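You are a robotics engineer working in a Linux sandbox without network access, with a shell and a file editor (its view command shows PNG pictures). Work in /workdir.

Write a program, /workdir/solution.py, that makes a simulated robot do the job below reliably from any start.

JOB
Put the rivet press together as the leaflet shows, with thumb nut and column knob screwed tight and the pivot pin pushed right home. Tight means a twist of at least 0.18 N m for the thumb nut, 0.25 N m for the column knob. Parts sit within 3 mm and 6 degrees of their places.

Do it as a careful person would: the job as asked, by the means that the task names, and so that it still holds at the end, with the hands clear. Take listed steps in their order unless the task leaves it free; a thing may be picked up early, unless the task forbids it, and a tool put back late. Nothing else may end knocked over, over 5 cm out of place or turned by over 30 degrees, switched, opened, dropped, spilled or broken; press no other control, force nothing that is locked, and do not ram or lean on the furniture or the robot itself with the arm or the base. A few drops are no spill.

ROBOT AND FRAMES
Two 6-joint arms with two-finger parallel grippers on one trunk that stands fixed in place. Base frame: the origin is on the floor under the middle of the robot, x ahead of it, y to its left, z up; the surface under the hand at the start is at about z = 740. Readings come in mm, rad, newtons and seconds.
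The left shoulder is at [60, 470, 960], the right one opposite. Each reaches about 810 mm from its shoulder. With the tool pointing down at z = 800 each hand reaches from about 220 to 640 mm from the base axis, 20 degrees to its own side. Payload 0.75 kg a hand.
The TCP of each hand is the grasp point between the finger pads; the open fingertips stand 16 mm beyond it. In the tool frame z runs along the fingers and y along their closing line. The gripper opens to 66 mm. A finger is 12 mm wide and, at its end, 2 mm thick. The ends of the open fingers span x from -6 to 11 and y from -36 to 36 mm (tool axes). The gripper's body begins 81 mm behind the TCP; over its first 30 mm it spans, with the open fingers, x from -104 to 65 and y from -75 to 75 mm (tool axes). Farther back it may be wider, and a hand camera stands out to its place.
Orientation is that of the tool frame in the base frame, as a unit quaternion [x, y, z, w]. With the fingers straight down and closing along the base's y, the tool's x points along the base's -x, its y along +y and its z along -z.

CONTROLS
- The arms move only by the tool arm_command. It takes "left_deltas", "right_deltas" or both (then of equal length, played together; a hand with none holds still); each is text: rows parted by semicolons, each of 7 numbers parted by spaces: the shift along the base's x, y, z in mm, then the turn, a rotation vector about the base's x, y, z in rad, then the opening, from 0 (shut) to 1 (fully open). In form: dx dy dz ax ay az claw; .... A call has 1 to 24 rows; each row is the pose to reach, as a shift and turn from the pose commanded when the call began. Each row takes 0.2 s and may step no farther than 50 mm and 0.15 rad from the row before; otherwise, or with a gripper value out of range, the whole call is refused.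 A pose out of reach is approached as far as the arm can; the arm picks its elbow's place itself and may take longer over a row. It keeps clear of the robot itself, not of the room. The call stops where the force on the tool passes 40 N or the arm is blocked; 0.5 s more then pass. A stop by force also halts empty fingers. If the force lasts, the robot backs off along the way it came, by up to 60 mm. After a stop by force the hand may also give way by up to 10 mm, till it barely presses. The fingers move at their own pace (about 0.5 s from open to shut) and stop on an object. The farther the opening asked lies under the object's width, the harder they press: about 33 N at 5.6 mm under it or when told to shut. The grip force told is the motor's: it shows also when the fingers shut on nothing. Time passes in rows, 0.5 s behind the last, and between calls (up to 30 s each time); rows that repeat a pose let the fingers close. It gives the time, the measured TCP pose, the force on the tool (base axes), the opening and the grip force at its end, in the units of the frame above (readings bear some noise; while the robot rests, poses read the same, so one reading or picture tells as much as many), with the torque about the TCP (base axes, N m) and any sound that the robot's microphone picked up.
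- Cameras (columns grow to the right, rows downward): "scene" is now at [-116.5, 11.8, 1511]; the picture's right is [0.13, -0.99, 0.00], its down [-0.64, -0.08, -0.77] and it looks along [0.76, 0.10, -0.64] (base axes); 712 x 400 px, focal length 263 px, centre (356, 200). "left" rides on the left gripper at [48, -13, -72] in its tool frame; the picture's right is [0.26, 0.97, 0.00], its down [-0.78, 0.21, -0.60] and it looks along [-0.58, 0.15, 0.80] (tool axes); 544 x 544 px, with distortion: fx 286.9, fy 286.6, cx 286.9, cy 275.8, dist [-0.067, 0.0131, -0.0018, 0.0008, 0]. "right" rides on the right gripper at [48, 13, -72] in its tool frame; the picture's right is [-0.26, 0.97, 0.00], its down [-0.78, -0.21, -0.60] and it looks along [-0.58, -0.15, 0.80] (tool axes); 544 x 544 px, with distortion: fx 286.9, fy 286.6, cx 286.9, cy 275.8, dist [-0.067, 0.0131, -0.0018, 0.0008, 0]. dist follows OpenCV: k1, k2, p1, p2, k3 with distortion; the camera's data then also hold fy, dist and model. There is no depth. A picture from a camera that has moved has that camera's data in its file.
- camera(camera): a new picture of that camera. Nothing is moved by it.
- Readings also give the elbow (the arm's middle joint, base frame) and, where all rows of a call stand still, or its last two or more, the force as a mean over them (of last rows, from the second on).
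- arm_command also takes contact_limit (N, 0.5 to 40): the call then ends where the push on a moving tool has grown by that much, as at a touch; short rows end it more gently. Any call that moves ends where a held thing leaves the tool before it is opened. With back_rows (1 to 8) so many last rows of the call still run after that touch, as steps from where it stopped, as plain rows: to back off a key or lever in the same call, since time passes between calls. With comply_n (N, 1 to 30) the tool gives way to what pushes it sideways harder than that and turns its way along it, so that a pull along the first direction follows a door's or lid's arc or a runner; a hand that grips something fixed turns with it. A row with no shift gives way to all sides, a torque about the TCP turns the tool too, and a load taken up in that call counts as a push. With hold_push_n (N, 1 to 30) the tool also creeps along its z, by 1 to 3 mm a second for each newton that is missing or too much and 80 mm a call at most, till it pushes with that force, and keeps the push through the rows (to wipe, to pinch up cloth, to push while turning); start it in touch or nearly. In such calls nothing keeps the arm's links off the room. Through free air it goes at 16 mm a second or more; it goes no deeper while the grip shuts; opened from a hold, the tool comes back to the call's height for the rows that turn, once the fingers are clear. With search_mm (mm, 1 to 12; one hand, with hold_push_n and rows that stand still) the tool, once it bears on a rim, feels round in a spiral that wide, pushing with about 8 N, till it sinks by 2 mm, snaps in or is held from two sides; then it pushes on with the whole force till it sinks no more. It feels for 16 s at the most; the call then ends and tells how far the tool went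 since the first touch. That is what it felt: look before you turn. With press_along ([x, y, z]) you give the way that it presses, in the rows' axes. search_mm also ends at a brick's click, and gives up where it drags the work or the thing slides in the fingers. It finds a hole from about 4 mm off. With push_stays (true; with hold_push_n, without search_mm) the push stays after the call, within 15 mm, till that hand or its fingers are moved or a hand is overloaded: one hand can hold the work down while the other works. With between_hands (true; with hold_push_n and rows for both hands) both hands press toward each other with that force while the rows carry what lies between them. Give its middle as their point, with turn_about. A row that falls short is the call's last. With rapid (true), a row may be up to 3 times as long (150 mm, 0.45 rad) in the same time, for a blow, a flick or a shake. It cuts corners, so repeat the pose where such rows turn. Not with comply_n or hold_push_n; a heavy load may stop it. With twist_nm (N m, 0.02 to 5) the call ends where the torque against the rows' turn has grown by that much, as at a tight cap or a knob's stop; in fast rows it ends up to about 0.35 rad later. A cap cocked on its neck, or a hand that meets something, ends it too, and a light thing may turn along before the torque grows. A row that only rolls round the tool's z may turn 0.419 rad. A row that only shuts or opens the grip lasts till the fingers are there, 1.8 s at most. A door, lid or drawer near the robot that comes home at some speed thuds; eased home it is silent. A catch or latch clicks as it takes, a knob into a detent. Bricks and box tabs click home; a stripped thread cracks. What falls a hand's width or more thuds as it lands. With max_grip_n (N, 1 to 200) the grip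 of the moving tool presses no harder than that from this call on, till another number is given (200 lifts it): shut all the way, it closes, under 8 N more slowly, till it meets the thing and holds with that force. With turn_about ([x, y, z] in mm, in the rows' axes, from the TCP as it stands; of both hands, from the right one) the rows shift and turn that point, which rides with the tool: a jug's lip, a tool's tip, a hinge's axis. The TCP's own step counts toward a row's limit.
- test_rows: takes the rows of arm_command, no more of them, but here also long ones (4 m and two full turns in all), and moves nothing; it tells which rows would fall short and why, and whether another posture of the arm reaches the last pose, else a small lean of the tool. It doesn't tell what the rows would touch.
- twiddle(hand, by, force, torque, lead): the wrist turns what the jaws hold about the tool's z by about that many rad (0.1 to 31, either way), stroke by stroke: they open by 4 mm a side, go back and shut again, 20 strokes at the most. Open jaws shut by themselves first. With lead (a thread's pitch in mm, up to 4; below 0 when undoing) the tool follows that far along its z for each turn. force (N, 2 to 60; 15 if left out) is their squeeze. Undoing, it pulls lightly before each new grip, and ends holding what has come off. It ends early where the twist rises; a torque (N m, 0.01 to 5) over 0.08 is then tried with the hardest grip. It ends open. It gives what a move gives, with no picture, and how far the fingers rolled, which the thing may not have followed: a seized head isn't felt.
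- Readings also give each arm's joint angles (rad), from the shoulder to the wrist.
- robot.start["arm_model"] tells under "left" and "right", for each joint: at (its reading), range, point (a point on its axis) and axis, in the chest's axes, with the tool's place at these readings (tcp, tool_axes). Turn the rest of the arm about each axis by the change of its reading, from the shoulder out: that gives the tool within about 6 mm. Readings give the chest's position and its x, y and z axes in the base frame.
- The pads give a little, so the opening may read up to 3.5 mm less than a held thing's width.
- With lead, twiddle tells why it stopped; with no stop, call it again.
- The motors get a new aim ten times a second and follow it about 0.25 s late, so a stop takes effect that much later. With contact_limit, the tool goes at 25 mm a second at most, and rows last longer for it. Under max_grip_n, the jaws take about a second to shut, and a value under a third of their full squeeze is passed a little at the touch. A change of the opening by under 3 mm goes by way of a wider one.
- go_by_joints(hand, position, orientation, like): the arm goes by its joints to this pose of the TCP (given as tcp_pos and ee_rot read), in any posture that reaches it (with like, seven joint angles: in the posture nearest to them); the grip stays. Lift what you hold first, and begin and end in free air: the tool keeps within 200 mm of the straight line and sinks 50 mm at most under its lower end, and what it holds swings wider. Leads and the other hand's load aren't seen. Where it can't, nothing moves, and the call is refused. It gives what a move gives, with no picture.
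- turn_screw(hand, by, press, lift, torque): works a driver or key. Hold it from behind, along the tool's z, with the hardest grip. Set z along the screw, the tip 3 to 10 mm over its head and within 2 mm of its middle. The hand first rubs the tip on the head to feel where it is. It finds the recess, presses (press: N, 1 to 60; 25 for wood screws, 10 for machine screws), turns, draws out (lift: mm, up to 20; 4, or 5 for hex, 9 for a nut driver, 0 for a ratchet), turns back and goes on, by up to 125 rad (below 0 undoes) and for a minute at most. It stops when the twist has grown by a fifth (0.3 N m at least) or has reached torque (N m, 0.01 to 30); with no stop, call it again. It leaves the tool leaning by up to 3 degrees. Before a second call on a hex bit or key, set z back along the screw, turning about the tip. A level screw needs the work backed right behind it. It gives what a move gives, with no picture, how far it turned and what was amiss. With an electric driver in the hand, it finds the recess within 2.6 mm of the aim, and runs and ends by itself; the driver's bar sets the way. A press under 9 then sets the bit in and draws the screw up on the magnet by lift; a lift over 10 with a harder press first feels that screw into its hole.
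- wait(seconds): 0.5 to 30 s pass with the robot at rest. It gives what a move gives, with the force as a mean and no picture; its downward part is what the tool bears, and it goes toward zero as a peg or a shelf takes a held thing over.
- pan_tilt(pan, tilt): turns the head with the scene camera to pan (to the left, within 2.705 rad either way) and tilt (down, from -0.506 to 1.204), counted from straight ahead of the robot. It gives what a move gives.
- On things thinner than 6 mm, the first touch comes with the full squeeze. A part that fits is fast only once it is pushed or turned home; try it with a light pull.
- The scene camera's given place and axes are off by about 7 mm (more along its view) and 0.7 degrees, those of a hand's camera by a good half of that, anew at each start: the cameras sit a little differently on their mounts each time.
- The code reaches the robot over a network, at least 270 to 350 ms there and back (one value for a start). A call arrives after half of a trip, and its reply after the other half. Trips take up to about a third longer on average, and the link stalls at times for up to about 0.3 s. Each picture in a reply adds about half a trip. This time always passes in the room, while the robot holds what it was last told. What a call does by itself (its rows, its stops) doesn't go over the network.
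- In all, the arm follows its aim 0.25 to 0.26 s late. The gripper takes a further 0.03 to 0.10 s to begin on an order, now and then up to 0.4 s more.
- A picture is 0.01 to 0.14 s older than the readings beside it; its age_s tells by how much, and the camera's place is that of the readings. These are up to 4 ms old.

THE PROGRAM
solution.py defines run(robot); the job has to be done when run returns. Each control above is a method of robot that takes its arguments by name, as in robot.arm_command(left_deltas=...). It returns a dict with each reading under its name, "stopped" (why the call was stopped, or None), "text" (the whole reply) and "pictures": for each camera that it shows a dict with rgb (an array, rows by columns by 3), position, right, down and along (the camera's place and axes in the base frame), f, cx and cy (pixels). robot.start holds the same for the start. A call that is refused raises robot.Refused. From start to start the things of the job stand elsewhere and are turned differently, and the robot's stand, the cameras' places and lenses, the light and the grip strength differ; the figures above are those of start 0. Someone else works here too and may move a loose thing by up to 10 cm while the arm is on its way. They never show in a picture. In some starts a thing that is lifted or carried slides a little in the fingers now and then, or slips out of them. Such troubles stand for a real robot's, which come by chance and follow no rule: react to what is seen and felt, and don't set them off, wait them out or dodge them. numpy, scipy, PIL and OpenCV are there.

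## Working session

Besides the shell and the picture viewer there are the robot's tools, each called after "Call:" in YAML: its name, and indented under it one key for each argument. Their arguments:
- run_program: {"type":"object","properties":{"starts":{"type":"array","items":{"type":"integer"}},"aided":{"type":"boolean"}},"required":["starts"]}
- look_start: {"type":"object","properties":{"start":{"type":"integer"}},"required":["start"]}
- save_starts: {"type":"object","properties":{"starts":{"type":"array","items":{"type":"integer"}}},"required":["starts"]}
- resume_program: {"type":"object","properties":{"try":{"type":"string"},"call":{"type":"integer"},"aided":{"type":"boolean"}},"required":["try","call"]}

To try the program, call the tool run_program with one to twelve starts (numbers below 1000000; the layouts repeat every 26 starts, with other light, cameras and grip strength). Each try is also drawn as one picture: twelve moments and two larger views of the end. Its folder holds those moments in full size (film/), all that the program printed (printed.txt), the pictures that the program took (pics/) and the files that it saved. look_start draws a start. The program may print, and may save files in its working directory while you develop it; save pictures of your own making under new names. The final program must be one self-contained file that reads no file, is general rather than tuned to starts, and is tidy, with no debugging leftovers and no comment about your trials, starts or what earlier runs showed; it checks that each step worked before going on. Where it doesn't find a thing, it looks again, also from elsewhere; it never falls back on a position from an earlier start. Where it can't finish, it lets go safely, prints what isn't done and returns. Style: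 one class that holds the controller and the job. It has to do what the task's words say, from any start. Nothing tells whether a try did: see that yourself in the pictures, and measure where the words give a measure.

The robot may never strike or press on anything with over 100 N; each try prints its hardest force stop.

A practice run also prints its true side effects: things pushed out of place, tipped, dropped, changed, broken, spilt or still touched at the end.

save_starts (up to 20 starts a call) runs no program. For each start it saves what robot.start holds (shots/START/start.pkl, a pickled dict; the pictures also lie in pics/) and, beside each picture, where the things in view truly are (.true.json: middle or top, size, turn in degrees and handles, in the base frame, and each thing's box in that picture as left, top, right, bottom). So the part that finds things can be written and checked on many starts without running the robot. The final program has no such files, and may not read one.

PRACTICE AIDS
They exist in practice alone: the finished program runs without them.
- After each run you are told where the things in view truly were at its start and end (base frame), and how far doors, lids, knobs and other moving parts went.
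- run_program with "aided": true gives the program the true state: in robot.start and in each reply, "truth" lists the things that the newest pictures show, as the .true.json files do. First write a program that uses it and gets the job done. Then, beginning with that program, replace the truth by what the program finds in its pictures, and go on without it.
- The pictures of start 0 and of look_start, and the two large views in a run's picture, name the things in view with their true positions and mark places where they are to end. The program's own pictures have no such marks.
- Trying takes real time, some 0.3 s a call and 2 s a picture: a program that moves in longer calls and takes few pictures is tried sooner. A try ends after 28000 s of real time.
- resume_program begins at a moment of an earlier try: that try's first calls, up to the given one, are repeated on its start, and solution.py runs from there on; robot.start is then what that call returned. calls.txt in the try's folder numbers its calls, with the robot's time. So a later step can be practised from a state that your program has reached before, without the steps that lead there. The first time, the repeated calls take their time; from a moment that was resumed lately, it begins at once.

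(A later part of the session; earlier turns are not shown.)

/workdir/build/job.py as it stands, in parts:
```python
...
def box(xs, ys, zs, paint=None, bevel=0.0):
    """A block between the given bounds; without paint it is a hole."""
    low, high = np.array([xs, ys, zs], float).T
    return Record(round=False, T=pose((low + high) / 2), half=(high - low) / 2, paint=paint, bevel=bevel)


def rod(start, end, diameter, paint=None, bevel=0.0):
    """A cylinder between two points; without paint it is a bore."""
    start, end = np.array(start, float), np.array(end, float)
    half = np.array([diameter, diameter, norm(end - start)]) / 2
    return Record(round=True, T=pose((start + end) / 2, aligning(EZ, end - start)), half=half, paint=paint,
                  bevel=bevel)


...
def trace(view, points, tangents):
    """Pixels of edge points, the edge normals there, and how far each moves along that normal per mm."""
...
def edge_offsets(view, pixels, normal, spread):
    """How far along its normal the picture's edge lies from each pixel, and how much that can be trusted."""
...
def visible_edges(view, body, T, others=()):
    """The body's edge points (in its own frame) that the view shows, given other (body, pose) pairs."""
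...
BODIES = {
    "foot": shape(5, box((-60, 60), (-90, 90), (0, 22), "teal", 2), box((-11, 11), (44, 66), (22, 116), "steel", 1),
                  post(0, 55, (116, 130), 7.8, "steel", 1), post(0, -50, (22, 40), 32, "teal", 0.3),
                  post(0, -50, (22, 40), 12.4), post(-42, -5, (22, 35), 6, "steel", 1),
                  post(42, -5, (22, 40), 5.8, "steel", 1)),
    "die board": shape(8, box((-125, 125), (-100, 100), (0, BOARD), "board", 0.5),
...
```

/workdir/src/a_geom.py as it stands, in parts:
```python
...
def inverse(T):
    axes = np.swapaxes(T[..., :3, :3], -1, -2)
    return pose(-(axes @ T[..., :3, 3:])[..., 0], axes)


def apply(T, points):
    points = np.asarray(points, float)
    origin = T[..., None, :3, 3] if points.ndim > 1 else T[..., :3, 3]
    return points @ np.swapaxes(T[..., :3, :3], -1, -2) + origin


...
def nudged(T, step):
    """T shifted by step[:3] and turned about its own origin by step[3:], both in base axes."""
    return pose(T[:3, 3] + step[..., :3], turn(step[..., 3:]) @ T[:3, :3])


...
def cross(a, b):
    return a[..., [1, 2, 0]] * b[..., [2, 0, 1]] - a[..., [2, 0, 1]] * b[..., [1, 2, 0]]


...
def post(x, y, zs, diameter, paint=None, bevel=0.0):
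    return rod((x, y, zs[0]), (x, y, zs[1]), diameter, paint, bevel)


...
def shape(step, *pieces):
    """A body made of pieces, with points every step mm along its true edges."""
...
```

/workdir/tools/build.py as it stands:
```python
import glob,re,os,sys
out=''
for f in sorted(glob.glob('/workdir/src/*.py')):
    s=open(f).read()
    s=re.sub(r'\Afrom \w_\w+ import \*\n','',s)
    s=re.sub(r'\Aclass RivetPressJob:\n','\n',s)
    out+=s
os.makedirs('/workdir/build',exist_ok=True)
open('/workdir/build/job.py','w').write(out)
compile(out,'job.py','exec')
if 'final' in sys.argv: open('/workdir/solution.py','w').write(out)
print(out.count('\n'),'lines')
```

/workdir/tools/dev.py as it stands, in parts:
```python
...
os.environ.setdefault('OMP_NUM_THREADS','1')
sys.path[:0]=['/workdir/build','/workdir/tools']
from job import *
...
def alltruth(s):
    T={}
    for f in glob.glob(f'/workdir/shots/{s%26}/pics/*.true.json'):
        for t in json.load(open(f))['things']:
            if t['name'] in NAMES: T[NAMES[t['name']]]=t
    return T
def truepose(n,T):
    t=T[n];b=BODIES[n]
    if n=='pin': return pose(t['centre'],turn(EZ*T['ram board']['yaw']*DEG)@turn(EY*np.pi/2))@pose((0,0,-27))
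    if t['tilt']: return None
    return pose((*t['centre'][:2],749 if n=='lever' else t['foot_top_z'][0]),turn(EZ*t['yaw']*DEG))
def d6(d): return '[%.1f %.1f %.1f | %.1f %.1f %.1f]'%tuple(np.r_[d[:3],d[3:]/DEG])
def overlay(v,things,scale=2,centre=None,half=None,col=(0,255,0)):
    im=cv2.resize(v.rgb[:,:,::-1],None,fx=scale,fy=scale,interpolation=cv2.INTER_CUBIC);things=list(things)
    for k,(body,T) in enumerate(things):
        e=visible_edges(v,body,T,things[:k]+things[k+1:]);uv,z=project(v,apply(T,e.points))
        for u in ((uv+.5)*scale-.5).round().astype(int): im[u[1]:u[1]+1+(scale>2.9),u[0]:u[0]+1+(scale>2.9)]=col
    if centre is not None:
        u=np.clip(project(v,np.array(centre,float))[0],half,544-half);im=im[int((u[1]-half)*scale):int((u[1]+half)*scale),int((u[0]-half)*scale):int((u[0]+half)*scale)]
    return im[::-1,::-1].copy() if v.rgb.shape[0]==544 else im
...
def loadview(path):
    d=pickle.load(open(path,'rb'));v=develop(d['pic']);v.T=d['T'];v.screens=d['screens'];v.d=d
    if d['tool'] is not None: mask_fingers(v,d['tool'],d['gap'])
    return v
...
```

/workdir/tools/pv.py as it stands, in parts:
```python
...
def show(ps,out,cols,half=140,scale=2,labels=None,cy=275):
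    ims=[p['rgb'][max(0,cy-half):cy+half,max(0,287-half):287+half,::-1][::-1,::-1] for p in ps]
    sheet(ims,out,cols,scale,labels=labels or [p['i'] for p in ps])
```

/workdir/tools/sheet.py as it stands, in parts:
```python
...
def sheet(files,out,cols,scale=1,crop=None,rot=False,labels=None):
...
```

View /workdir/start0/pics/000_scene.png

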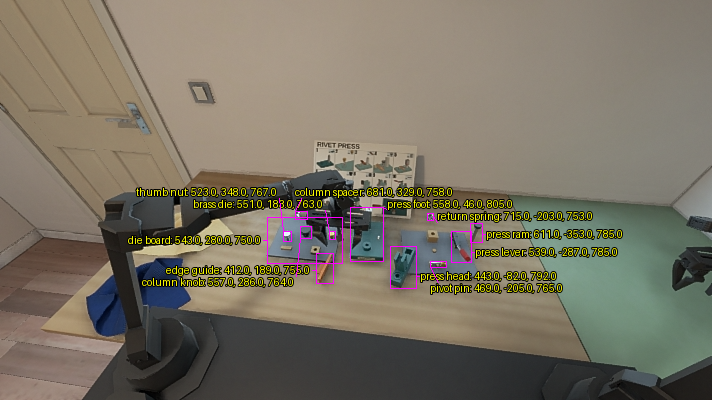

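```bash
cd /workdir; ls -t v | head -60; cat tools/sheet.py; ls runs/013_start11 runs/013_start11/views; cat runs/013_start11/out.txt | head -60
```

```text
a.png
errs.pkl
b.png
import sys,cv2,numpy as np
def sheet(files,out,cols,scale=1,crop=None,rot=False,labels=None):
    ims=[]
    for i,f in enumerate(files):
        im=cv2.imread(f) if isinstance(f,str) else f.copy()
        if crop: im=im[crop[1]:crop[3],crop[0]:crop[2]]
        if rot: im=im[::-1,::-1]
        im=cv2.resize(im,None,fx=scale,fy=scale,interpolation=cv2.INTER_CUBIC if scale>=1 else cv2.INTER_AREA)
        cv2.putText(im,str(labels[i]) if labels else (f[-28:] if isinstance(f,str) else str(i)),(3,14),0,0.45,(0,255,255),1)
        ims.append(im)
    h=max(i.shape[0] for i in ims);w=max(i.shape[1] for i in ims)
    rows=(len(ims)+cols-1)//cols
    S=np.zeros((rows*h,cols*w,3),np.uint8)
    for i,im in enumerate(ims): S[i//cols*h:i//cols*h+im.shape[0],i%cols*w:i%cols*w+im.shape[1]]=im
    cv2.imwrite(out,S)
runs/013_start11:
calls.txt
film
film.png
log.pkl
out.txt
pics
printed.txt
solution.py
views

runs/013_start11/views:
0006.pkl
0008.pkl
0010.pkl
0012.pkl
0015.pkl
0017.pkl
0019.pkl
0021.pkl
0024.pkl
0027.pkl
0029.pkl
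0031.pkl
0033.pkl
0039.pkl
0041.pkl
0043.pkl
0046.pkl
0052.pkl
0055.pkl
0058.pkl
0061.pkl
0063.pkl
   1     1 [0.02, -0.01, -0.01]|right_finger_gap: 66.0|right_grasp_force: 0.1|right_joint angles: [0.946, 0.487, 0.0, 1.011, 0.002, 1.662, 0.942]|right_elbow: [172.6, -314.0, 1195.1]|chest position: [0.1, -0.0, 960.1]|chest axes: [[1.0, 0.0, 0.0], [0.0, 1.0, 0.0], [0.0, 0.0, 1.0]]|head pan, tilt: [0.377, 0.88]
   2     2 e: [-0.05, 0.02, 0.0]|right_finger_gap: 66.0|right_grasp_force: 0.1|right_joint angles: [0.946, 0.49, 0.0, 1.011, 0.002, 1.663, 0.942]|right_elbow: [172.9, -311.5, 1196.4]|chest position: [0.1, -0.0, 960.1]|chest axes: [[1.0, 0.0, 0.0], [0.0, 1.0, 0.0], [0.0, 0.0, 1.0]]|head pan, tilt: [0.377, 0.88]
   5    11   arrive [0.7 -0.9 -2.4 | -0.1 0.0 0.0] [-6.1 -7.5 -3.   2.7  1.1 -6.4] [ 1.4 16.4 10.6  3.8  5.7  2.2]
   6    11 look l [-2.5 8.6 9.1 | 3.9 0.9 1.4] dieboa:0.59/0.5 guide:0.76/1.1 foot:0.76/2.7 die:0.85/2.0 knob:0.83/0.6 thumbn:0.77/0.5 spacer:0.50/1.2
   7    16   arrive [-3.1 -1.6 -4.3 | -0.6 1.0 -0.4] [ -4.8 -13.5  -5.1   6.9  -4.5  -9.2] [ 1.8 14.7 10.   2.5  7.3  1.6]
   8    16 look l [6.6 -1.8 0.1 | -0.2 0.8 0.1] dieboa:0.58/2.2 guide:0.80/3.8 die:0.68/4.7 spacer:0.71/3.7 thumbn:0.72/0.9 !knob:0.00/0.0
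   9    22   arrive [0.7 0.3 -0.1 | 0.3 -0.8 -0.3] [ -2.5 -14.1  -3.9  -0.1  -2.2  -4.1] [ 1.4 14.6  9.6  1.2  8.   1.6]
  10    22 look l [-1.6 -2.4 0.4 | 0.6 0.2 0.5] dieboa:0.65/1.6 guide:0.73/1.7 knob:0.80/1.1 foot:0.59/1.8 die:0.77/2.6 spacer:0.75/2.0 thumbn:0.57/0.3
  11    28   arrive [-0.5 -0.2 -2.1 | -0.3 0.4 -0.3] [ -1.8 -18.5  -2.3  -0.4  -5.6  -1.7] [ 1.6 13.3 10.1  1.3  8.9  2.3]
  12    28 look l [3.0 -1.8 0.7 | 0.3 0.3 0.4] dieboa:0.60/2.5 guide:0.84/1.1 spacer:0.67/0.8 thumbn:0.80/2.0 die:0.81/1.3
  12    28 there is no clear way for the left hand
  12    28 err [-0.7  0.3 -0.6  4.   2.7 -3.5] [ 3.7  2.1 -6.8  3.3 -4.   2.5] [0.3 0.3 0.4 0.2 0.3 0.4]
  14    36   arrive [-2.2 -0.4 -6.2 | -0.4 0.7 0.0] [ 3.5 -8.5 -9.9 -4.7  4.7  5.3] [ 2.  15.7 10.8  4.4  4.7  2.5]
  15    36 look r [-7.0 -2.1 11.3 | 0.1 -0.6 -0.6] ramboa:0.66/0.1 lever:0.51/1.1 head:0.77/1.6 ram:0.79/1.5 pin:0.67/2.0 spring:0.73/1.3 foot:0.68/3.1
  16    40   arrive [-1.1 1.2 -1.9 | -0.1 1.1 0.2] [  2.9 -14.2  -3.4 -15.3  -7.5  13.3] [ 2.2 17.3 12.7  1.3  8.1  1.6]
  17    40 look r [1.0 -3.6 -0.1 | 0.3 -0.2 -0.2] ramboa:0.60/1.5 lever:0.71/1.9 ram:0.77/1.2 pin:0.67/1.8
  18    46   arrive [2.0 -0.4 -2.6 | -0.7 -0.3 -0.2] [  1.7 -19.    0.1  -5.8  -5.9   7.1] [ 1.8 15.9 11.7  4.   8.6  1.6]
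  19    46 look r [-0.2 -3.1 -2.3 | -0.1 0.3 -0.4] ramboa:0.67/2.2 lever:0.62/1.1 pin:0.62/3.0 ram:0.78/2.4 foot:0.65/2.1
  20    52   arrive [-2.2 -0.2 -4.5 | 0.0 0.6 -0.3] [  2.3 -23.6  -4.3  -8.7  -4.2   3.5] [ 1.7 17.2 10.5  3.2  8.1  2.6]
  21    52 look r [1.9 -0.9 -0.4 | -0.3 -0.2 -0.2] ramboa:0.59/1.9 lever:0.71/2.0 foot:0.57/1.0 ram:0.71/1.9 pin:0.74/2.0
  23    60   arrive [-0.7 2.6 3.0 | 0.8 0.1 1.1] [  3.9 -16.2  -7.3  -2.2   8.3   6. ] [ 2.1 15.1  9.6  1.4  4.5  3.3]
  24    60 look r [-4.7 0.2 -1.0 | -0.0 0.7 0.4] ramboa:0.53/2.4 lever:0.80/1.8 foot:0.60/0.8 pin:0.76/0.5 ram:0.52/1.7
  24    60 err [-0.  -0.3  0.4 -0.2 -0.8  0.6] [ 5.2 -1.  -9.6 -1.9 -0.1  1.4] [0.2 0.3 0.3 0.2 0.2 0.3]
  27    70 look r [0.4 -1.0 -0.9 | -0.0 -0.3 -0.1] lever:0.71/1.6 ramboa:0.46/0.8 foot:0.65/0.9 ram:0.80/2.0
  29    76 look r [0.3 -0.5 -1.2 | -0.0 -0.1 0.0] lever:0.67/1.4 ramboa:0.55/1.2
  31    80 look r [-0.7 -0.4 -0.2 | -0.3 -0.2 -0.2] lever:0.53/1.6 ramboa:0.46/1.4
  33    85 look r [-0.7 -0.1 -0.3 | 0.0 -0.2 0.1] lever:0.64/1.0 ramboa:0.45/1.8
  34    86   settle [0.4 -0.5 1.2 | -0.1 0.0 -0.3] [-0.7  0.7 -5.6 -0.3  7.1  2.2] [ 1.  1. -1.  1.  1. -1.]
  35    88   settle [-0.2 -0.3 -2.4 | -0.1 -0.2 0.3] [  0.7   0.3   8.5  -4.8 -10.3   0.9] [ 1. -1.  1.  1. -1. -1.]
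  36    89   settle [-0.5 0.1 -0.2 | -0.0 0.2 -0.0] [ 0.4  0.9 -1.6  1.4  3.6 -0.7] [ 1. -1. -1.  1.  1. -1.]
  37    90   settle [-0.6 0.3 0.2 | -0.1 0.2 -0.0] [ 1.1  2.  -5.1  0.7  7.9 -0.7] [ 1. -1.  1. -1. -1. -1.]
  39    95 look r [-0.5 0.1 -0.1 | 0.1 0.1 0.0] ramboa:0.54/1.0 pin:0.69/1.0 ram:0.68/1.8
  41   100 look r [0.3 0.1 -0.0 | -0.0 0.0 0.0] ramboa:0.42/0.7 lever:0.63/1.4 pin:0.70/1.6 foot:0.45/1.2 ram:0.77/2.4
  43   104 look r [-0.1 -0.2 0.1 | -0.1 0.3 0.0] ramboa:0.66/1.2 foot:0.58/2.2 pin:0.71/2.0 spacer:0.70/1.4
  46   114 look r [-0.2 -0.1 -0.4 | 0.0 0.0 0.1] ramboa:0.45/1.3 lever:0.65/1.5 pin:0.64/1.6
  47   116   settle [-1.6 -1.5 -3.5 | -0.4 0.1 0.2] [ 0.9  3.1  7.8 -4.8 -4.7  1.8] [-1.  1. -1.  1.  1. -1.]
  48   117   settle [-1.1 0.0 -2.2 | -0.2 0.2 -0.1] [ 1.6  4.2 -0.1  0.1  1.4  3.9] [-1. -1. -1.  1.  1. -1.]
  49   118   settle [0.5 -0.1 -1.0 | 0.1 0.2 -0.1] [-2.1  3.2 -3.4  4.9  0.6 -3.1] [-1. -1. -1.  1. -1. -1.]
  50   120   settle [1.2 0.4 0.5 | 0.3 -0.1 -0.3] [-1.5  0.7 -3.4  1.4 -0.7  3.9] [ 1. -1.  1. -1. -1.  1.]
  52   124 look r [-0.8 0.1 -0.5 | 0.1 0.1 0.1] head:0.69/1.4 foot:0.66/1.2 ramboa:0.63/1.8 spring:0.64/1.1 ram:0.67/1.3
  55   132 look r [0.0 0.9 0.1 | 0.0 0.3 0.2] head:0.74/1.5 foot:0.70/1.3 spacer:0.40/1.4
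  58   145 look r [-0.3 0.1 0.2 | -0.0 0.2 0.1] head:0.73/0.9 ramboa:0.76/0.7 spring:0.67/0.8 pin:0.72/1.2
  61   154 look r [-0.2 0.2 0.1 | 0.1 0.0 -0.0] head:0.76/0.6 foot:0.65/0.7 ramboa:0.60/1.3 spacer:0.66/1.7 ram:0.61/0.8 spring:0.65/1.1 pin:0.73/0.8
  63   160 look r [-0.1 0.5 0.1 | 0.1 -0.2 -0.1] head:0.75/0.7 foot:0.60/0.8 ramboa:0.62/0.7 ram:0.59/0.7 spring:0.63/1.3 pin:0.63/0.4 lever:0.70/1.9
  64   162   settle [-2.3 -0.6 -2.7 | -0.1 -0.2 0.1] [  5.7   1.8   9.3 -10.9  -4.8  14.8] [-1.  1. -1.  1.  1. -1.]
  65   164   settle [0.8 -1.0 0.3 | -0.3 0.3 -0.2] [-3.1  1.1 -5.   8.8  8.5 -9.7] [-1. -1. -1.  1.  1. -1.]
  66   165   settle [-0.5 -0.2 -0.5 | 0.2 -0.2 0.1] [ 1.3 -2.   7.  -7.2 -7.5  9.2] [ 1. -1.  1. -1. -1.  1.]
  67   166   settle [0.5 0.6 0.8 | 0.2 -0.1 0.3] [-0.7 -1.9  0.8 -1.4 -4.5 -3. ] [-1.  1. -1.  1.  1. -1.]
  67   166 err [-0.  -0.   0.1 -0.1 -0.8  0.6] [  5.   -1.9 -10.4  -3.3  -0.6   0.6] [  0.5 -15.  -16.    2.    8.6  -2.1] [ 2.5 19.8  9.6  1.5  5.2  1.6]
  67   166 foot [1.1 0.3 0.7 | 0.0 -0.0 0.4]
  67   166 die board [0.4 1.5 -0.3 | 0.1 0.1 -0.1]
  67   166 ram board [0.1 -1.0 -0.5 | -0.0 0.0 -0.1]
  67   166 die [-1.2 1.5 -0.1 | 0.0 0.0 0.0]
  67   166 guide [0.1 0.8 0.0 | 0.0 -0.1 0.3]
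  67   166 thumb nut [0.6 0.7 0.1 | 0.0 0.0 0.0]
  67   166 spacer [-0.5 0.3 -0.4 | 0.0 -0.1 -0.5]
  67   166 head [-0.7 -0.8 0.1 | -0.2 0.0 0.2]
  67   166 knob [0.6 1.1 0.0 | -0.0 0.0 -0.0]
  67   166 spring [-0.8 -0.3 0.1 | 0.0 0.2 -0.0]
  67   166 ram [0.9 -0.9 0.2 | -0.1 -0.0 0.0]
```

```bash
cd /workdir; python3 tools/build.py; cat > tools/show.py <<'E'
import sys;sys.path[:0]=['/workdir/tools']
from dev import *
# show.py rundir out thing half scale cols n1 n2 ...   (thing '-' = whole picture; prefix '+' = no overlay)
run,out,thing,half,scale,cols=sys.argv[1:7];ims=[];labs=[]
plain=thing.startswith('+');thing=thing.lstrip('+').replace('_',' ')
for n in sys.argv[7:]:
    v=loadview(glob.glob(f'/workdir/runs/{run}*/views/{int(n):04d}.pkl')[0]);th=v.d['things']
    c=apply(th[thing],BODIES[thing].middle) if thing in th else None
    ims.append(overlay(v,[] if plain else [(BODIES[k],T) for k,T in th.items()],float(scale),c,int(half)));labs.append(n+v.d['hand'][0])
sheet(ims,'/workdir/v/'+out+'.png',int(cols),labels=labs)
E
python3 tools/show.py 013 a +lever 150 2.2 2 27 29 31 33
```

```text
1001 lines
```

View /workdir/v/a.png

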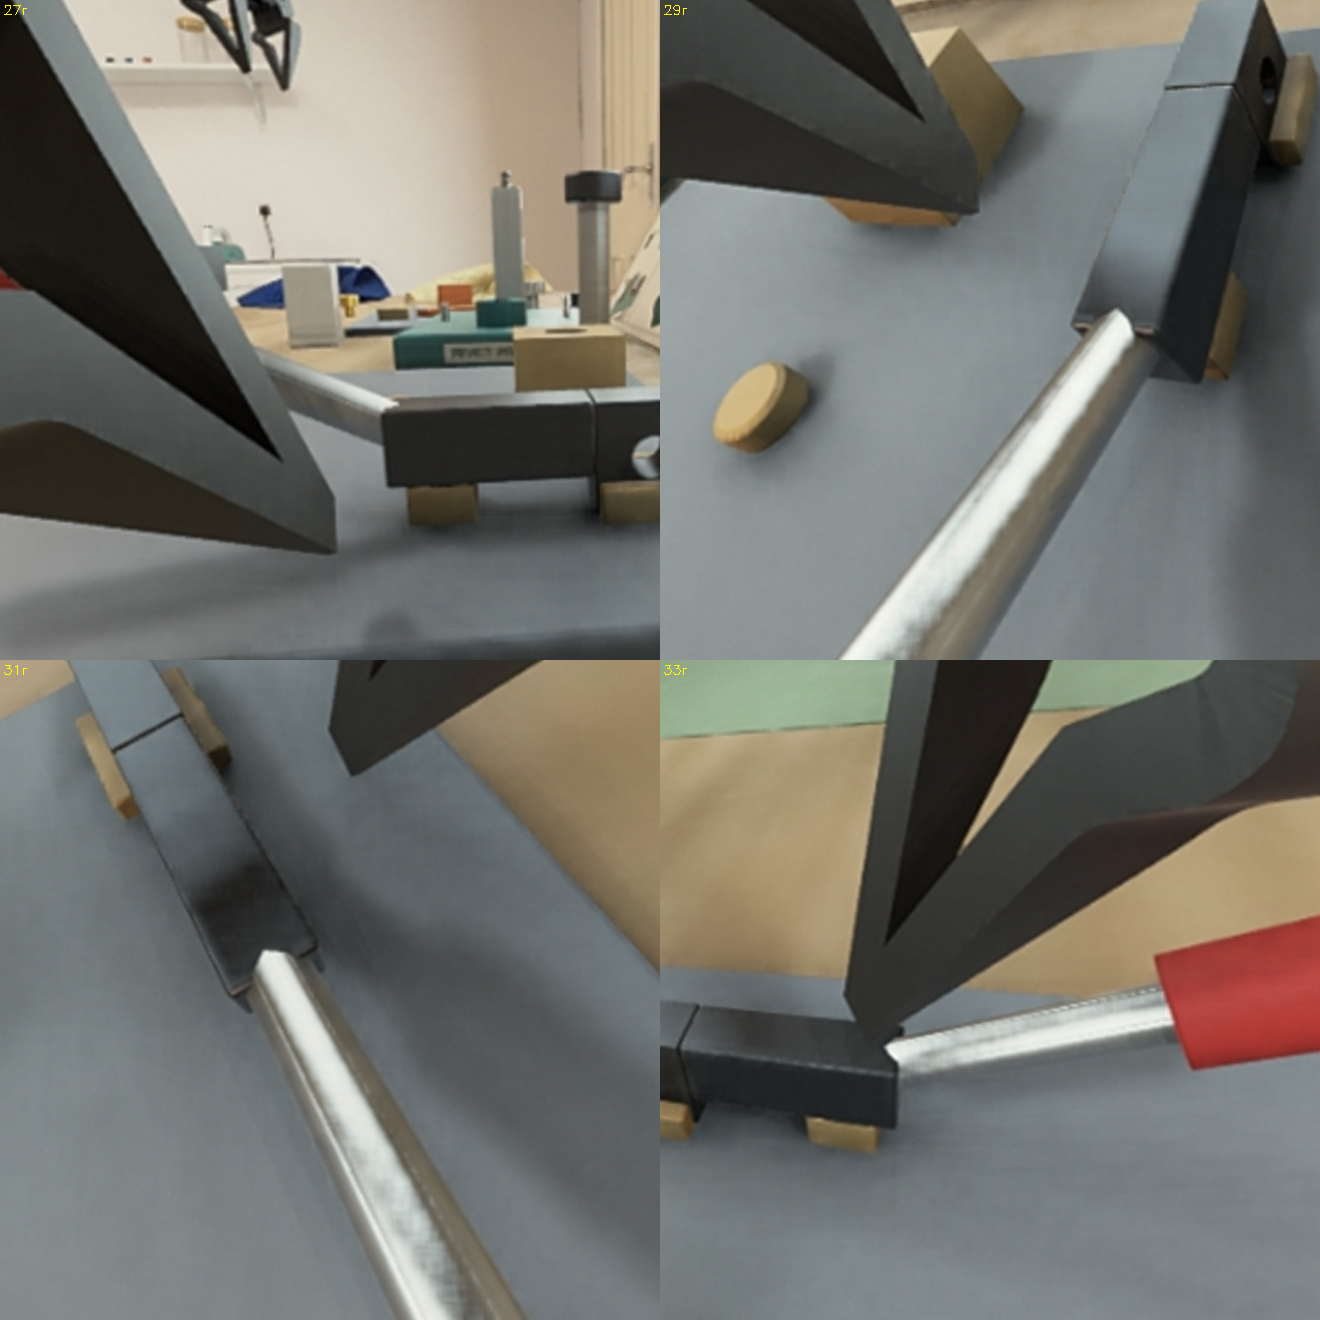

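```bash
cd /workdir; cat tools/dimfit.py tools/dims0.py; python3 - <<'E'
import sys;sys.path[:0]=['/workdir/tools']
from dev import *
T=alltruth(11)
for n in T: print(n,T[n]['centre'],T[n]['size'],T[n]['yaw'],T[n]['foot_top_z'])
E
```

```text
from loc import *
def bounds(p):
    if p.round:
        a,b=p.T[:3,3]-p.T[:3,2]*p.half[2],p.T[:3,3]+p.T[:3,2]*p.half[2];return np.r_[a,b,2*p.half[0]]
    return np.c_[p.T[:3,3]-p.half,p.T[:3,3]+p.half].ravel()
def getrun(run,S):
    T,V=prep('runs/'+run,S);things,tp=scene(T);C=pickle.load(open(f'runs/{run}/cams.pkl','rb'));V=[v for v in V if v.p['i'] in C]
    for v in V: v.T=C[v.p['i']]
    if 'pivot pin' in T:
        t=T['pivot pin'];B=things['ram board'][1] if 'ram board' in things else None
        Tp=pose(t['centre'],B[:3,:3]@turn(EY*np.pi/2))@pose((0,0,-27));things['pivot pin']=(SH['pivot pin'],Tp);tp['pivot pin']=(Tp.copy(),[.5,.5,.5,.01,.01,.01])
    return V,things,tp
if __name__=='__main__':
  run,S=sys.argv[1],int(sys.argv[2]);V,things,tp=getrun(run,S);names=[n for n in things if any(k in n for k in sys.argv[3].split(','))]
  adjust(V,things,(2,1.5),tprior=tp)
  for n in names: things[n]=(copy.deepcopy(things[n][0]),things[n][1])
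  acc={n:np.zeros((len(things[n][0].pieces),6)) for n in names}
  for sp in [float(x) for x in sys.argv[4].split(',')]:
    D=adjust(V,things,(sp,),tprior=tp,dims={n:(.7,acc[n]) for n in names})
    for n in names:
        b=things[n][0];acc[n]+=D[n][0]
        for k,p in enumerate(b.pieces):
            d=D[n][0][k];m=b.owner==k;u=apply(inverse(p.T),b.point[m])/p.half
            p.T[:3,3]+=d[:3];p.half=np.maximum(p.half+(d[[3,3,5]] if p.round else d[3:]),.5);b.point[m]=apply(p.T,u*p.half)
  np.set_printoptions(precision=1)
  for n in names:
    print(n,difference(things[n][1],tp[n][0])*[1,1,1,57,57,57])
    for k,p in enumerate(things[n][0].pieces): print('   ',p.paint,bounds(p))
  if len(sys.argv)>5:
    ims=[]
    for n in names:
        b,T=things[n];c=apply(T,b.middle);vs=sorted([v for v in V if np.abs(project(v,c)[0]-280).max()<70],key=lambda v:norm(v.T[:3,3]-c))[:int(sys.argv[5])]
        for v in vs:
            h=int(b.radius*287/norm(v.T[:3,3]-c)*.95);ims.append(cv2.resize(draw2(v,[(SH[n],T)],400/h/2,cropat(v,c,h)),(400,400)))
    sheet(ims,'v/a.png',5)
from a_geom import *
SH={
'press foot':shape(5,box((-60,60),(-90,90),(0,22),'teal',2),box((-11,11),(44,66),(22,116),'steel',1),post(0,55,(116,130),7.5,'steel',1),
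   post(0,-50,(22,40),32,'teal',.5),post(0,-50,(22,40),12),post(-42,-5,(22,35),6,'steel',1),post(42,-5,(22,40),5.6,'steel',1)),
'brass die':shape(2,post(0,0,(0,14),11.6,'brass',.5),post(0,0,(14,28),22,'brass',1)),
'edge guide':shape(3,box((-53,53),(-8,14),(0,8),'orange'),box((-22,22),(-14,-8),(0,32),'orange',.5),post(-42,3,(0,8),7),post(42,3,(0,8),7)),
'column spacer':shape(3,box((-18,18),(-18,18),(0,64),'steel'),box((-11.4,11.4),(-11.4,11.4),(0,64))),
'press head':shape(4,box((-18,18),(-73.3,72.7),(0,31.7),'teal'),box((-11.4,11.4),(41.2,64),(0,31.7)),box((-16,-7.7),(-31.7,0.7),(31.7,87),'teal'),box((7.7,16),(-31.7,0.7),(31.7,87),'teal'),
   box((-7.7,7.7),(-31.7,0.7),(31.7,63),'teal'),post(0,-52.6,(31.7,34.7),30.7,'teal'),post(0,-52.6,(31.7,34.7),24.7),post(0,-52.6,(0,31.7),14.6),rod((-16,-15.6,75.2),(16,-15.6,75.2),8.8)),
'return spring':shape(2,post(0,0,(0.5,26),21,'steel',1),post(0,0,(0.5,26),17)),
'press ram':shape(2.5,post(0,0,(0,9),10.6,'brass'),post(0,0,(9,78),13.8,'steel',.5),post(0,0,(78,90),24.8,'black',1)),
'press lever':shape(3,box((-6.8,6.8),(14,82),(8.5,24.5),'black'),rod((0,14,20),(0,-26,39),9,'steel'),rod((0,-26,39),(0,-78,66),17.8,'red'),rod((-6.8,71.5,15),(6.8,71.5,15),8.8)),
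'pivot pin':shape(2,post(0,0,(0,38),7.6,'steel',1),post(0,0,(38,54),17,'brass')),
'thumb nut':shape(2,post(0,0,(0,24),14,'steel'),post(0,0,(24,36),26.5,'steel')),
'column knob':shape(2.5,post(0,0,(0,14),29.6,'black'),post(0,0,(14,30),37.3,'black')),
'die board':shape(8,box((-125,125),(-100,100),(0,9),'board',1)),
'ram board':shape(8,box((-125,125),(-100,100),(0,9),'board',1)),
}
foot [583.0, 70.0, 805.0] [120.0, 180.0, 130.0] -4.0 [740.0, 870.0]
die [387.0, 441.0, 754.0] [22.0, 22.0, 28.0] -68.0 [740.0, 768.0]
guide [534.0, 330.0, 765.0] [106.0, 28.0, 32.0] -140.0 [749.0, 781.0]
spacer [429.0, 151.0, 772.0] [36.0, 36.0, 64.0] 98.0 [740.0, 804.0]
head [354.0, -34.0, 784.0] [36.0, 146.0, 87.0] 11.0 [740.0, 827.0]
spring [342.0, -141.0, 753.0] [22.0, 22.0, 27.0] 171.0 [740.0, 767.0]
ram [622.0, -98.0, 794.0] [25.0, 25.0, 90.0] 127.0 [749.0, 839.0]
lever [543.0, -245.0, 785.0] [18.0, 164.0, 73.0] -90.0 [749.0, 822.0]
pin [478.0, -159.0, 765.0] [18.0, 18.0, 54.0] 158.0 [756.0, 774.0]
thumb nut [607.0, 234.0, 767.0] [27.0, 27.0, 36.0] 170.0 [749.0, 785.0]
knob [671.0, 309.0, 755.0] [38.0, 38.0, 30.0] 40.0 [740.0, 770.0]
die board [530.0, 330.0, 750.0] [250.0, 200.0, 21.0] -86.0 [740.0, 761.0]
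ram board [543.0, -170.0, 759.0] [250.0, 200.0, 39.0] -90.0 [740.0, 779.0]
```

```bash
cd /workdir; python3 tools/show.py 013 a +pin 90 3.4 2 39 41 43 46; python3 tools/show.py 013 b +head 140 1.6 3 52 55 58 61 63 15
```

```text
(no output)
```

View /workdir/v/a.png

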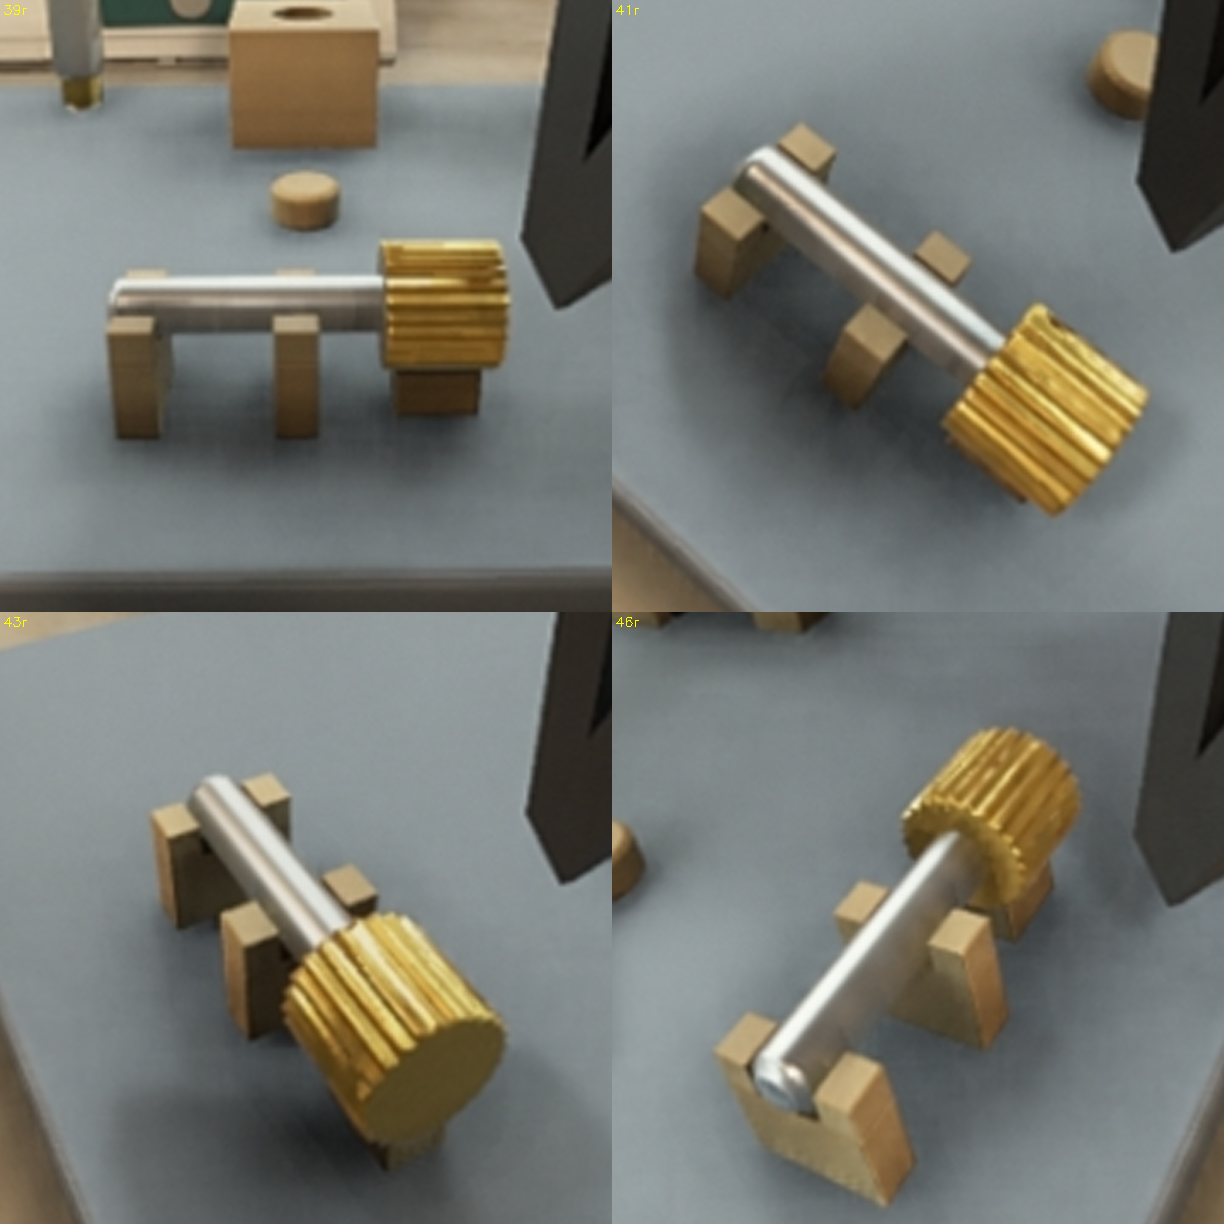

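View /workdir/v/b.png

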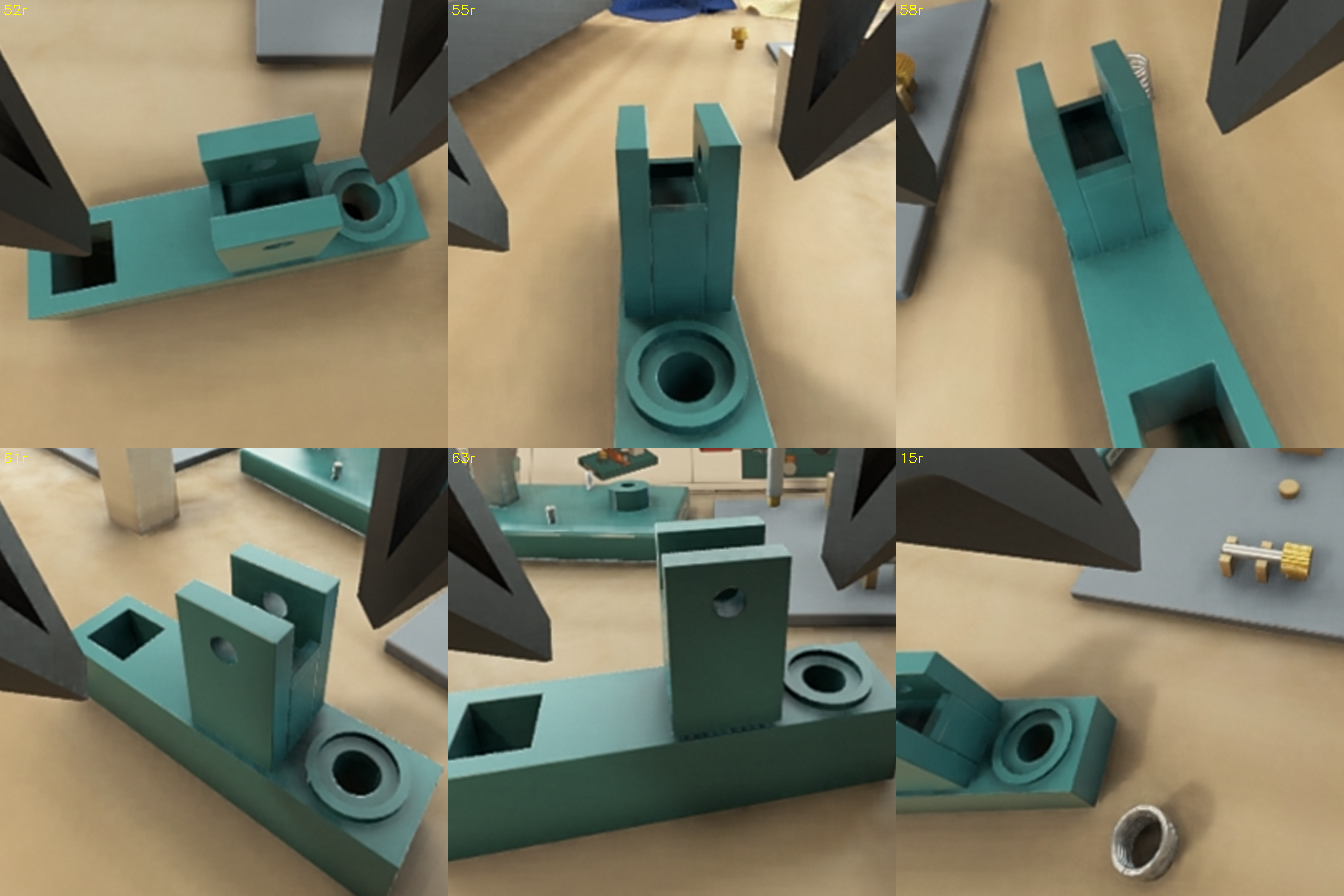

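```bash
cd /workdir; mkdir -p tools/old; mv tools/{ba,ba2,loc,dims0,dimfit,errs,fingerfit,geo,pv,rect,stic}.py tools/old/; cat > tools/dimfit.py <<'E'
"""joint fit of camera poses, thing poses and piece bounds over saved views"""
import sys;sys.path[:0]=['/workdir/tools']
from dev import *
import copy
def bounds(p):
    if p.round:
        a,b=p.T[:3,3]-p.T[:3,2]*p.half[2],p.T[:3,3]+p.T[:3,2]*p.half[2];return np.r_[a,b,2*p.half[0]]
    return np.c_[p.T[:3,3]-p.half,p.T[:3,3]+p.half].ravel()
def adjust(V,things,free,spreads,sig=1.0,tsig=(.5,.5,.3,.003,.003,.008)):
    names=list(things);off={};n=6*len(V)
    for k in names: off[k]=n;n+=6
    poff={}
    for k in free: poff[k]=n;n+=6*len(things[k][0].pieces)
    P=np.r_[np.tile([1.5]*3+[.01]*3,len(V)),np.tile(tsig,len(names)),np.full(n-6*len(V)-6*len(names),sig)]**-2.
    acc=np.zeros(n)
    for sp in spreads:
        A=np.diag(P).copy();b=-P*acc
        for i,v in enumerate(V):
            for k in names:
                body,T=things[k];e=visible_edges(v,body,T,[things[m] for m in names if m!=k])
                if len(e.points)<10: continue
                pts=apply(T,e.points);px,dep,nor,slope=trace(v,pts,e.tangents@T[:3,:3].T);o,tr=edge_offsets(v,px,nor,sp)
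                J=np.zeros((len(pts),n));J[:,6*i:6*i+6]=-np.c_[slope,cross(pts-v.T[:3,3],slope)];J[:,off[k]:off[k]+6]=np.c_[slope,cross(pts-T[:3,3],slope)]
                if k in free:
                    sl=slope@T[:3,:3]
                    for j,p in enumerate(body.pieces):
                        m=e.owner==j;u=apply(inverse(p.T),e.points[m])/p.half;s=sl[m]@p.T[:3,:3]*u
                        if p.round: s=np.c_[s[:,0]+s[:,1],0*s[:,0],s[:,2]]
                        J[m,poff[k]+6*j:poff[k]+6*j+6]=np.c_[sl[m],s]
                w=tr*e.weight/sp**2*.5;A+=J.T@(J*w[:,None]);b+=J.T@(w*o)
        d=np.linalg.solve(A,b);acc+=d
        for i,v in enumerate(V): v.T=nudged(v.T,d[6*i:6*i+6])
        for k in names:
            body,T=things[k]
            if k in free:
                for j,p in enumerate(body.pieces):
                    x=d[poff[k]+6*j:][:6];m=body.owner==j;u=apply(inverse(p.T),body.point[m])/p.half
                    p.T[:3,3]+=x[:3];p.half=np.maximum(p.half+(x[[3,3,5]] if p.round else x[3:]),.3);body.point[m]=apply(p.T,u*p.half)
            things[k]=(body,nudged(T,d[off[k]:off[k]+6]))
    for k in free:
        print(k,d6(acc[off[k]:off[k]+6]))
        for p in things[k][0].pieces: print('   ',p.paint,bounds(p))
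E
cat > /tmp/f1.py <<'E'
import sys;sys.path[:0]=['/workdir/tools']
from dimfit import *
B=dict(BODIES)
B['lever']=shape(1.5,box((-7,7),(59.5,83.5),(0,24),'black'),box((-7,7),(13.5,59.5),(8,24),'black'),rod((0,14,19.5),(0,-26,39),9,'steel'),rod((0,-26,39),(0,-78,66),17.8,'red'),rod((-7,71.5,12),(7,71.5,12),8.8))
B['ram board']=shape(2,box((-125,125),(-100,100),(0,9),'board',.5),box((-28,8),(42,78),(9,39),'wood'),post(-10,0,(9,17),14,'wood',1),
  box((62.5,66.5),(59,83),(9,17),'wood'),box((83.5,87.5),(59,83),(9,17),'wood'),box((66,84),(18,33),(9,17),'wood'),box((-38,-32),(-75,-55),(9,26),'wood'),box((-15,-9),(-75,-55),(9,26),'wood'),box((1,13),(-71,-59),(9,16.5),'wood'))
B['head']=shape(2, box((-18, 18), (-73, 73), (0, 32), "teal"), box((-11.4, 11.4), (41.1, 63.9), (0, 32)),
                  box((-16, -7.7), (-31.6, 0.6), (32, 87), "teal"), box((7.7, 16), (-31.6, 0.6), (32, 87), "teal"),
                  box((-7.7, 7.7), (-31.6, 0.6), (32, 68), "teal"), box((-7.7, 7.7), (-28, -3), (63, 68)),post(0, -52.5, (32, 35), 30.7, "teal"),
                  post(0, -52.5, (32, 35), 24.7), post(0, -52.5, (0, 32), 14.6),
                  rod((-16, -15.5, 75.2), (16, -15.5, 75.2), 8.8))
ns=[15,17,19,21,24,27,29,31,33,39,41,43,46,52,55,58,61,63]
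V=[loadview('/workdir/runs/013_start11/views/%04d.pkl'%n) for n in ns];TT=alltruth(11)
things={k:(copy.deepcopy(B[k]),truepose(k,TT)) for k in('foot','ram board','head','spring','ram','lever','pin','spacer')}
adjust(V,things,[],(3,2,2))
adjust(V,things,['lever','ram board','head','pin','ram','spring'],(5,4,3,3,2,2,1.5,1,1,1),2.)
pickle.dump(([v.T for v in V],things),open('/tmp/f1.pkl','wb'))
ims=[]
for n,k,h in((27,'lever',170),(29,'lever',200),(31,'lever',200),(33,'lever',200),(39,'pin',90),(46,'pin',90),(55,'head',120),(58,'head',120),(52,'head',120)):
    v=V[ns.index(n)];c=apply(things[k][1],things[k][0].middle+(0,30*(k=='lever'),0))
    ims.append(cv2.resize(overlay(v,things.values(),240/h,c,h),(480,480)))
sheet(ims,'/workdir/v/a.png',3)
E
time python3 /tmp/f1.py
```

```text
lever [0.0 -0.2 -0.0 | -0.0 -0.6 0.0]
    black [-6.2  7.5 59.5 83.  -1.2 23.2]
    black [-6.1  7.3 14.4 59.1  7.7 23.6]
    steel [  0.6  15.4  19.6   0.6 -25.7  39.6   9.4]
    red [  0.6 -25.   39.5   0.6 -77.5  66.7  17.7]
    None [-6.5 70.5 10.3  7.7 70.5 10.3  9.9]
ram board [0.0 -0.3 -0.0 | -0.1 0.1 0.0]
    board [-125.6  125.9 -100.   100.5   -0.2    8.4]
    wood [-27.8   8.2  42.7  78.7   8.9  38.9]
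    wood [-9.8  0.3  9.4 -9.8  0.3 16.6 14.2]
    wood [63.4 68.3 59.1 82.6  9.1 16.3]
    wood [83.3 88.4 59.1 82.5  9.  16.3]
    wood [69.2 82.6 18.5 32.4  8.9 17.5]
    wood [-37.2 -31.1 -74.4 -56.2   9.1  26.3]
    wood [-15.1  -8.9 -74.4 -56.1   8.8  26.2]
    wood [  2.4  14.4 -69.1 -61.3   8.7  16.7]
head [-0.3 0.2 -0.1 | 0.1 0.2 0.0]
    teal [-18.3  17.7 -73.4  73.5  -0.2  31.8]
    None [-11.8  11.2  42.   65.   -0.   31.9]
    teal [-16.3  -8.  -31.5   1.4  32.3  87.5]
    teal [  7.5  15.5 -31.5   1.4  32.1  87.4]
    teal [ -8.1   7.8 -31.6   1.4  31.9  68.3]
    None [ -8.1   7.6 -28.   -2.2  62.8  68.5]
    teal [ -1.5 -51.8  31.4  -1.5 -51.8  32.2  28.8]
    None [ -0.8 -52.   31.   -0.8 -52.   32.9  26.9]
    None [ -0.2 -52.3   0.   -0.2 -52.3  31.7  14.6]
    None [-16.5 -15.3  75.6  16.  -15.3  75.6   9.2]
pin [0.0 -0.1 0.0 | 0.0 -0.0 -0.4]
    steel [-1.7 -0.3  0.1 -1.7 -0.3 39.2  3.2]
    brass [ 0.1  0.5 38.5  0.1  0.5 54.6 17.5]
ram [0.1 -0.0 0.0 | 0.1 0.0 -0.0]
    brass [-0.5  0.2  0.2 -0.5  0.2  9.1 10.3]
    steel [-0.4 -0.2  9.5 -0.4 -0.2 78.  13.6]
    black [-0.4 -0.7 78.1 -0.4 -0.7 89.3 24. ]
spring [-0.0 -0.0 -0.0 | 0.1 -0.0 0.0]
    steel [ 0.5  0.3  1.8  0.5  0.3 24.7 20.3]
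    None [ 0.1  0.1  1.5  0.1  0.1 24.2 19.2]
real	0m9.075s
user	0m8.882s
sys	0m0.184s
```

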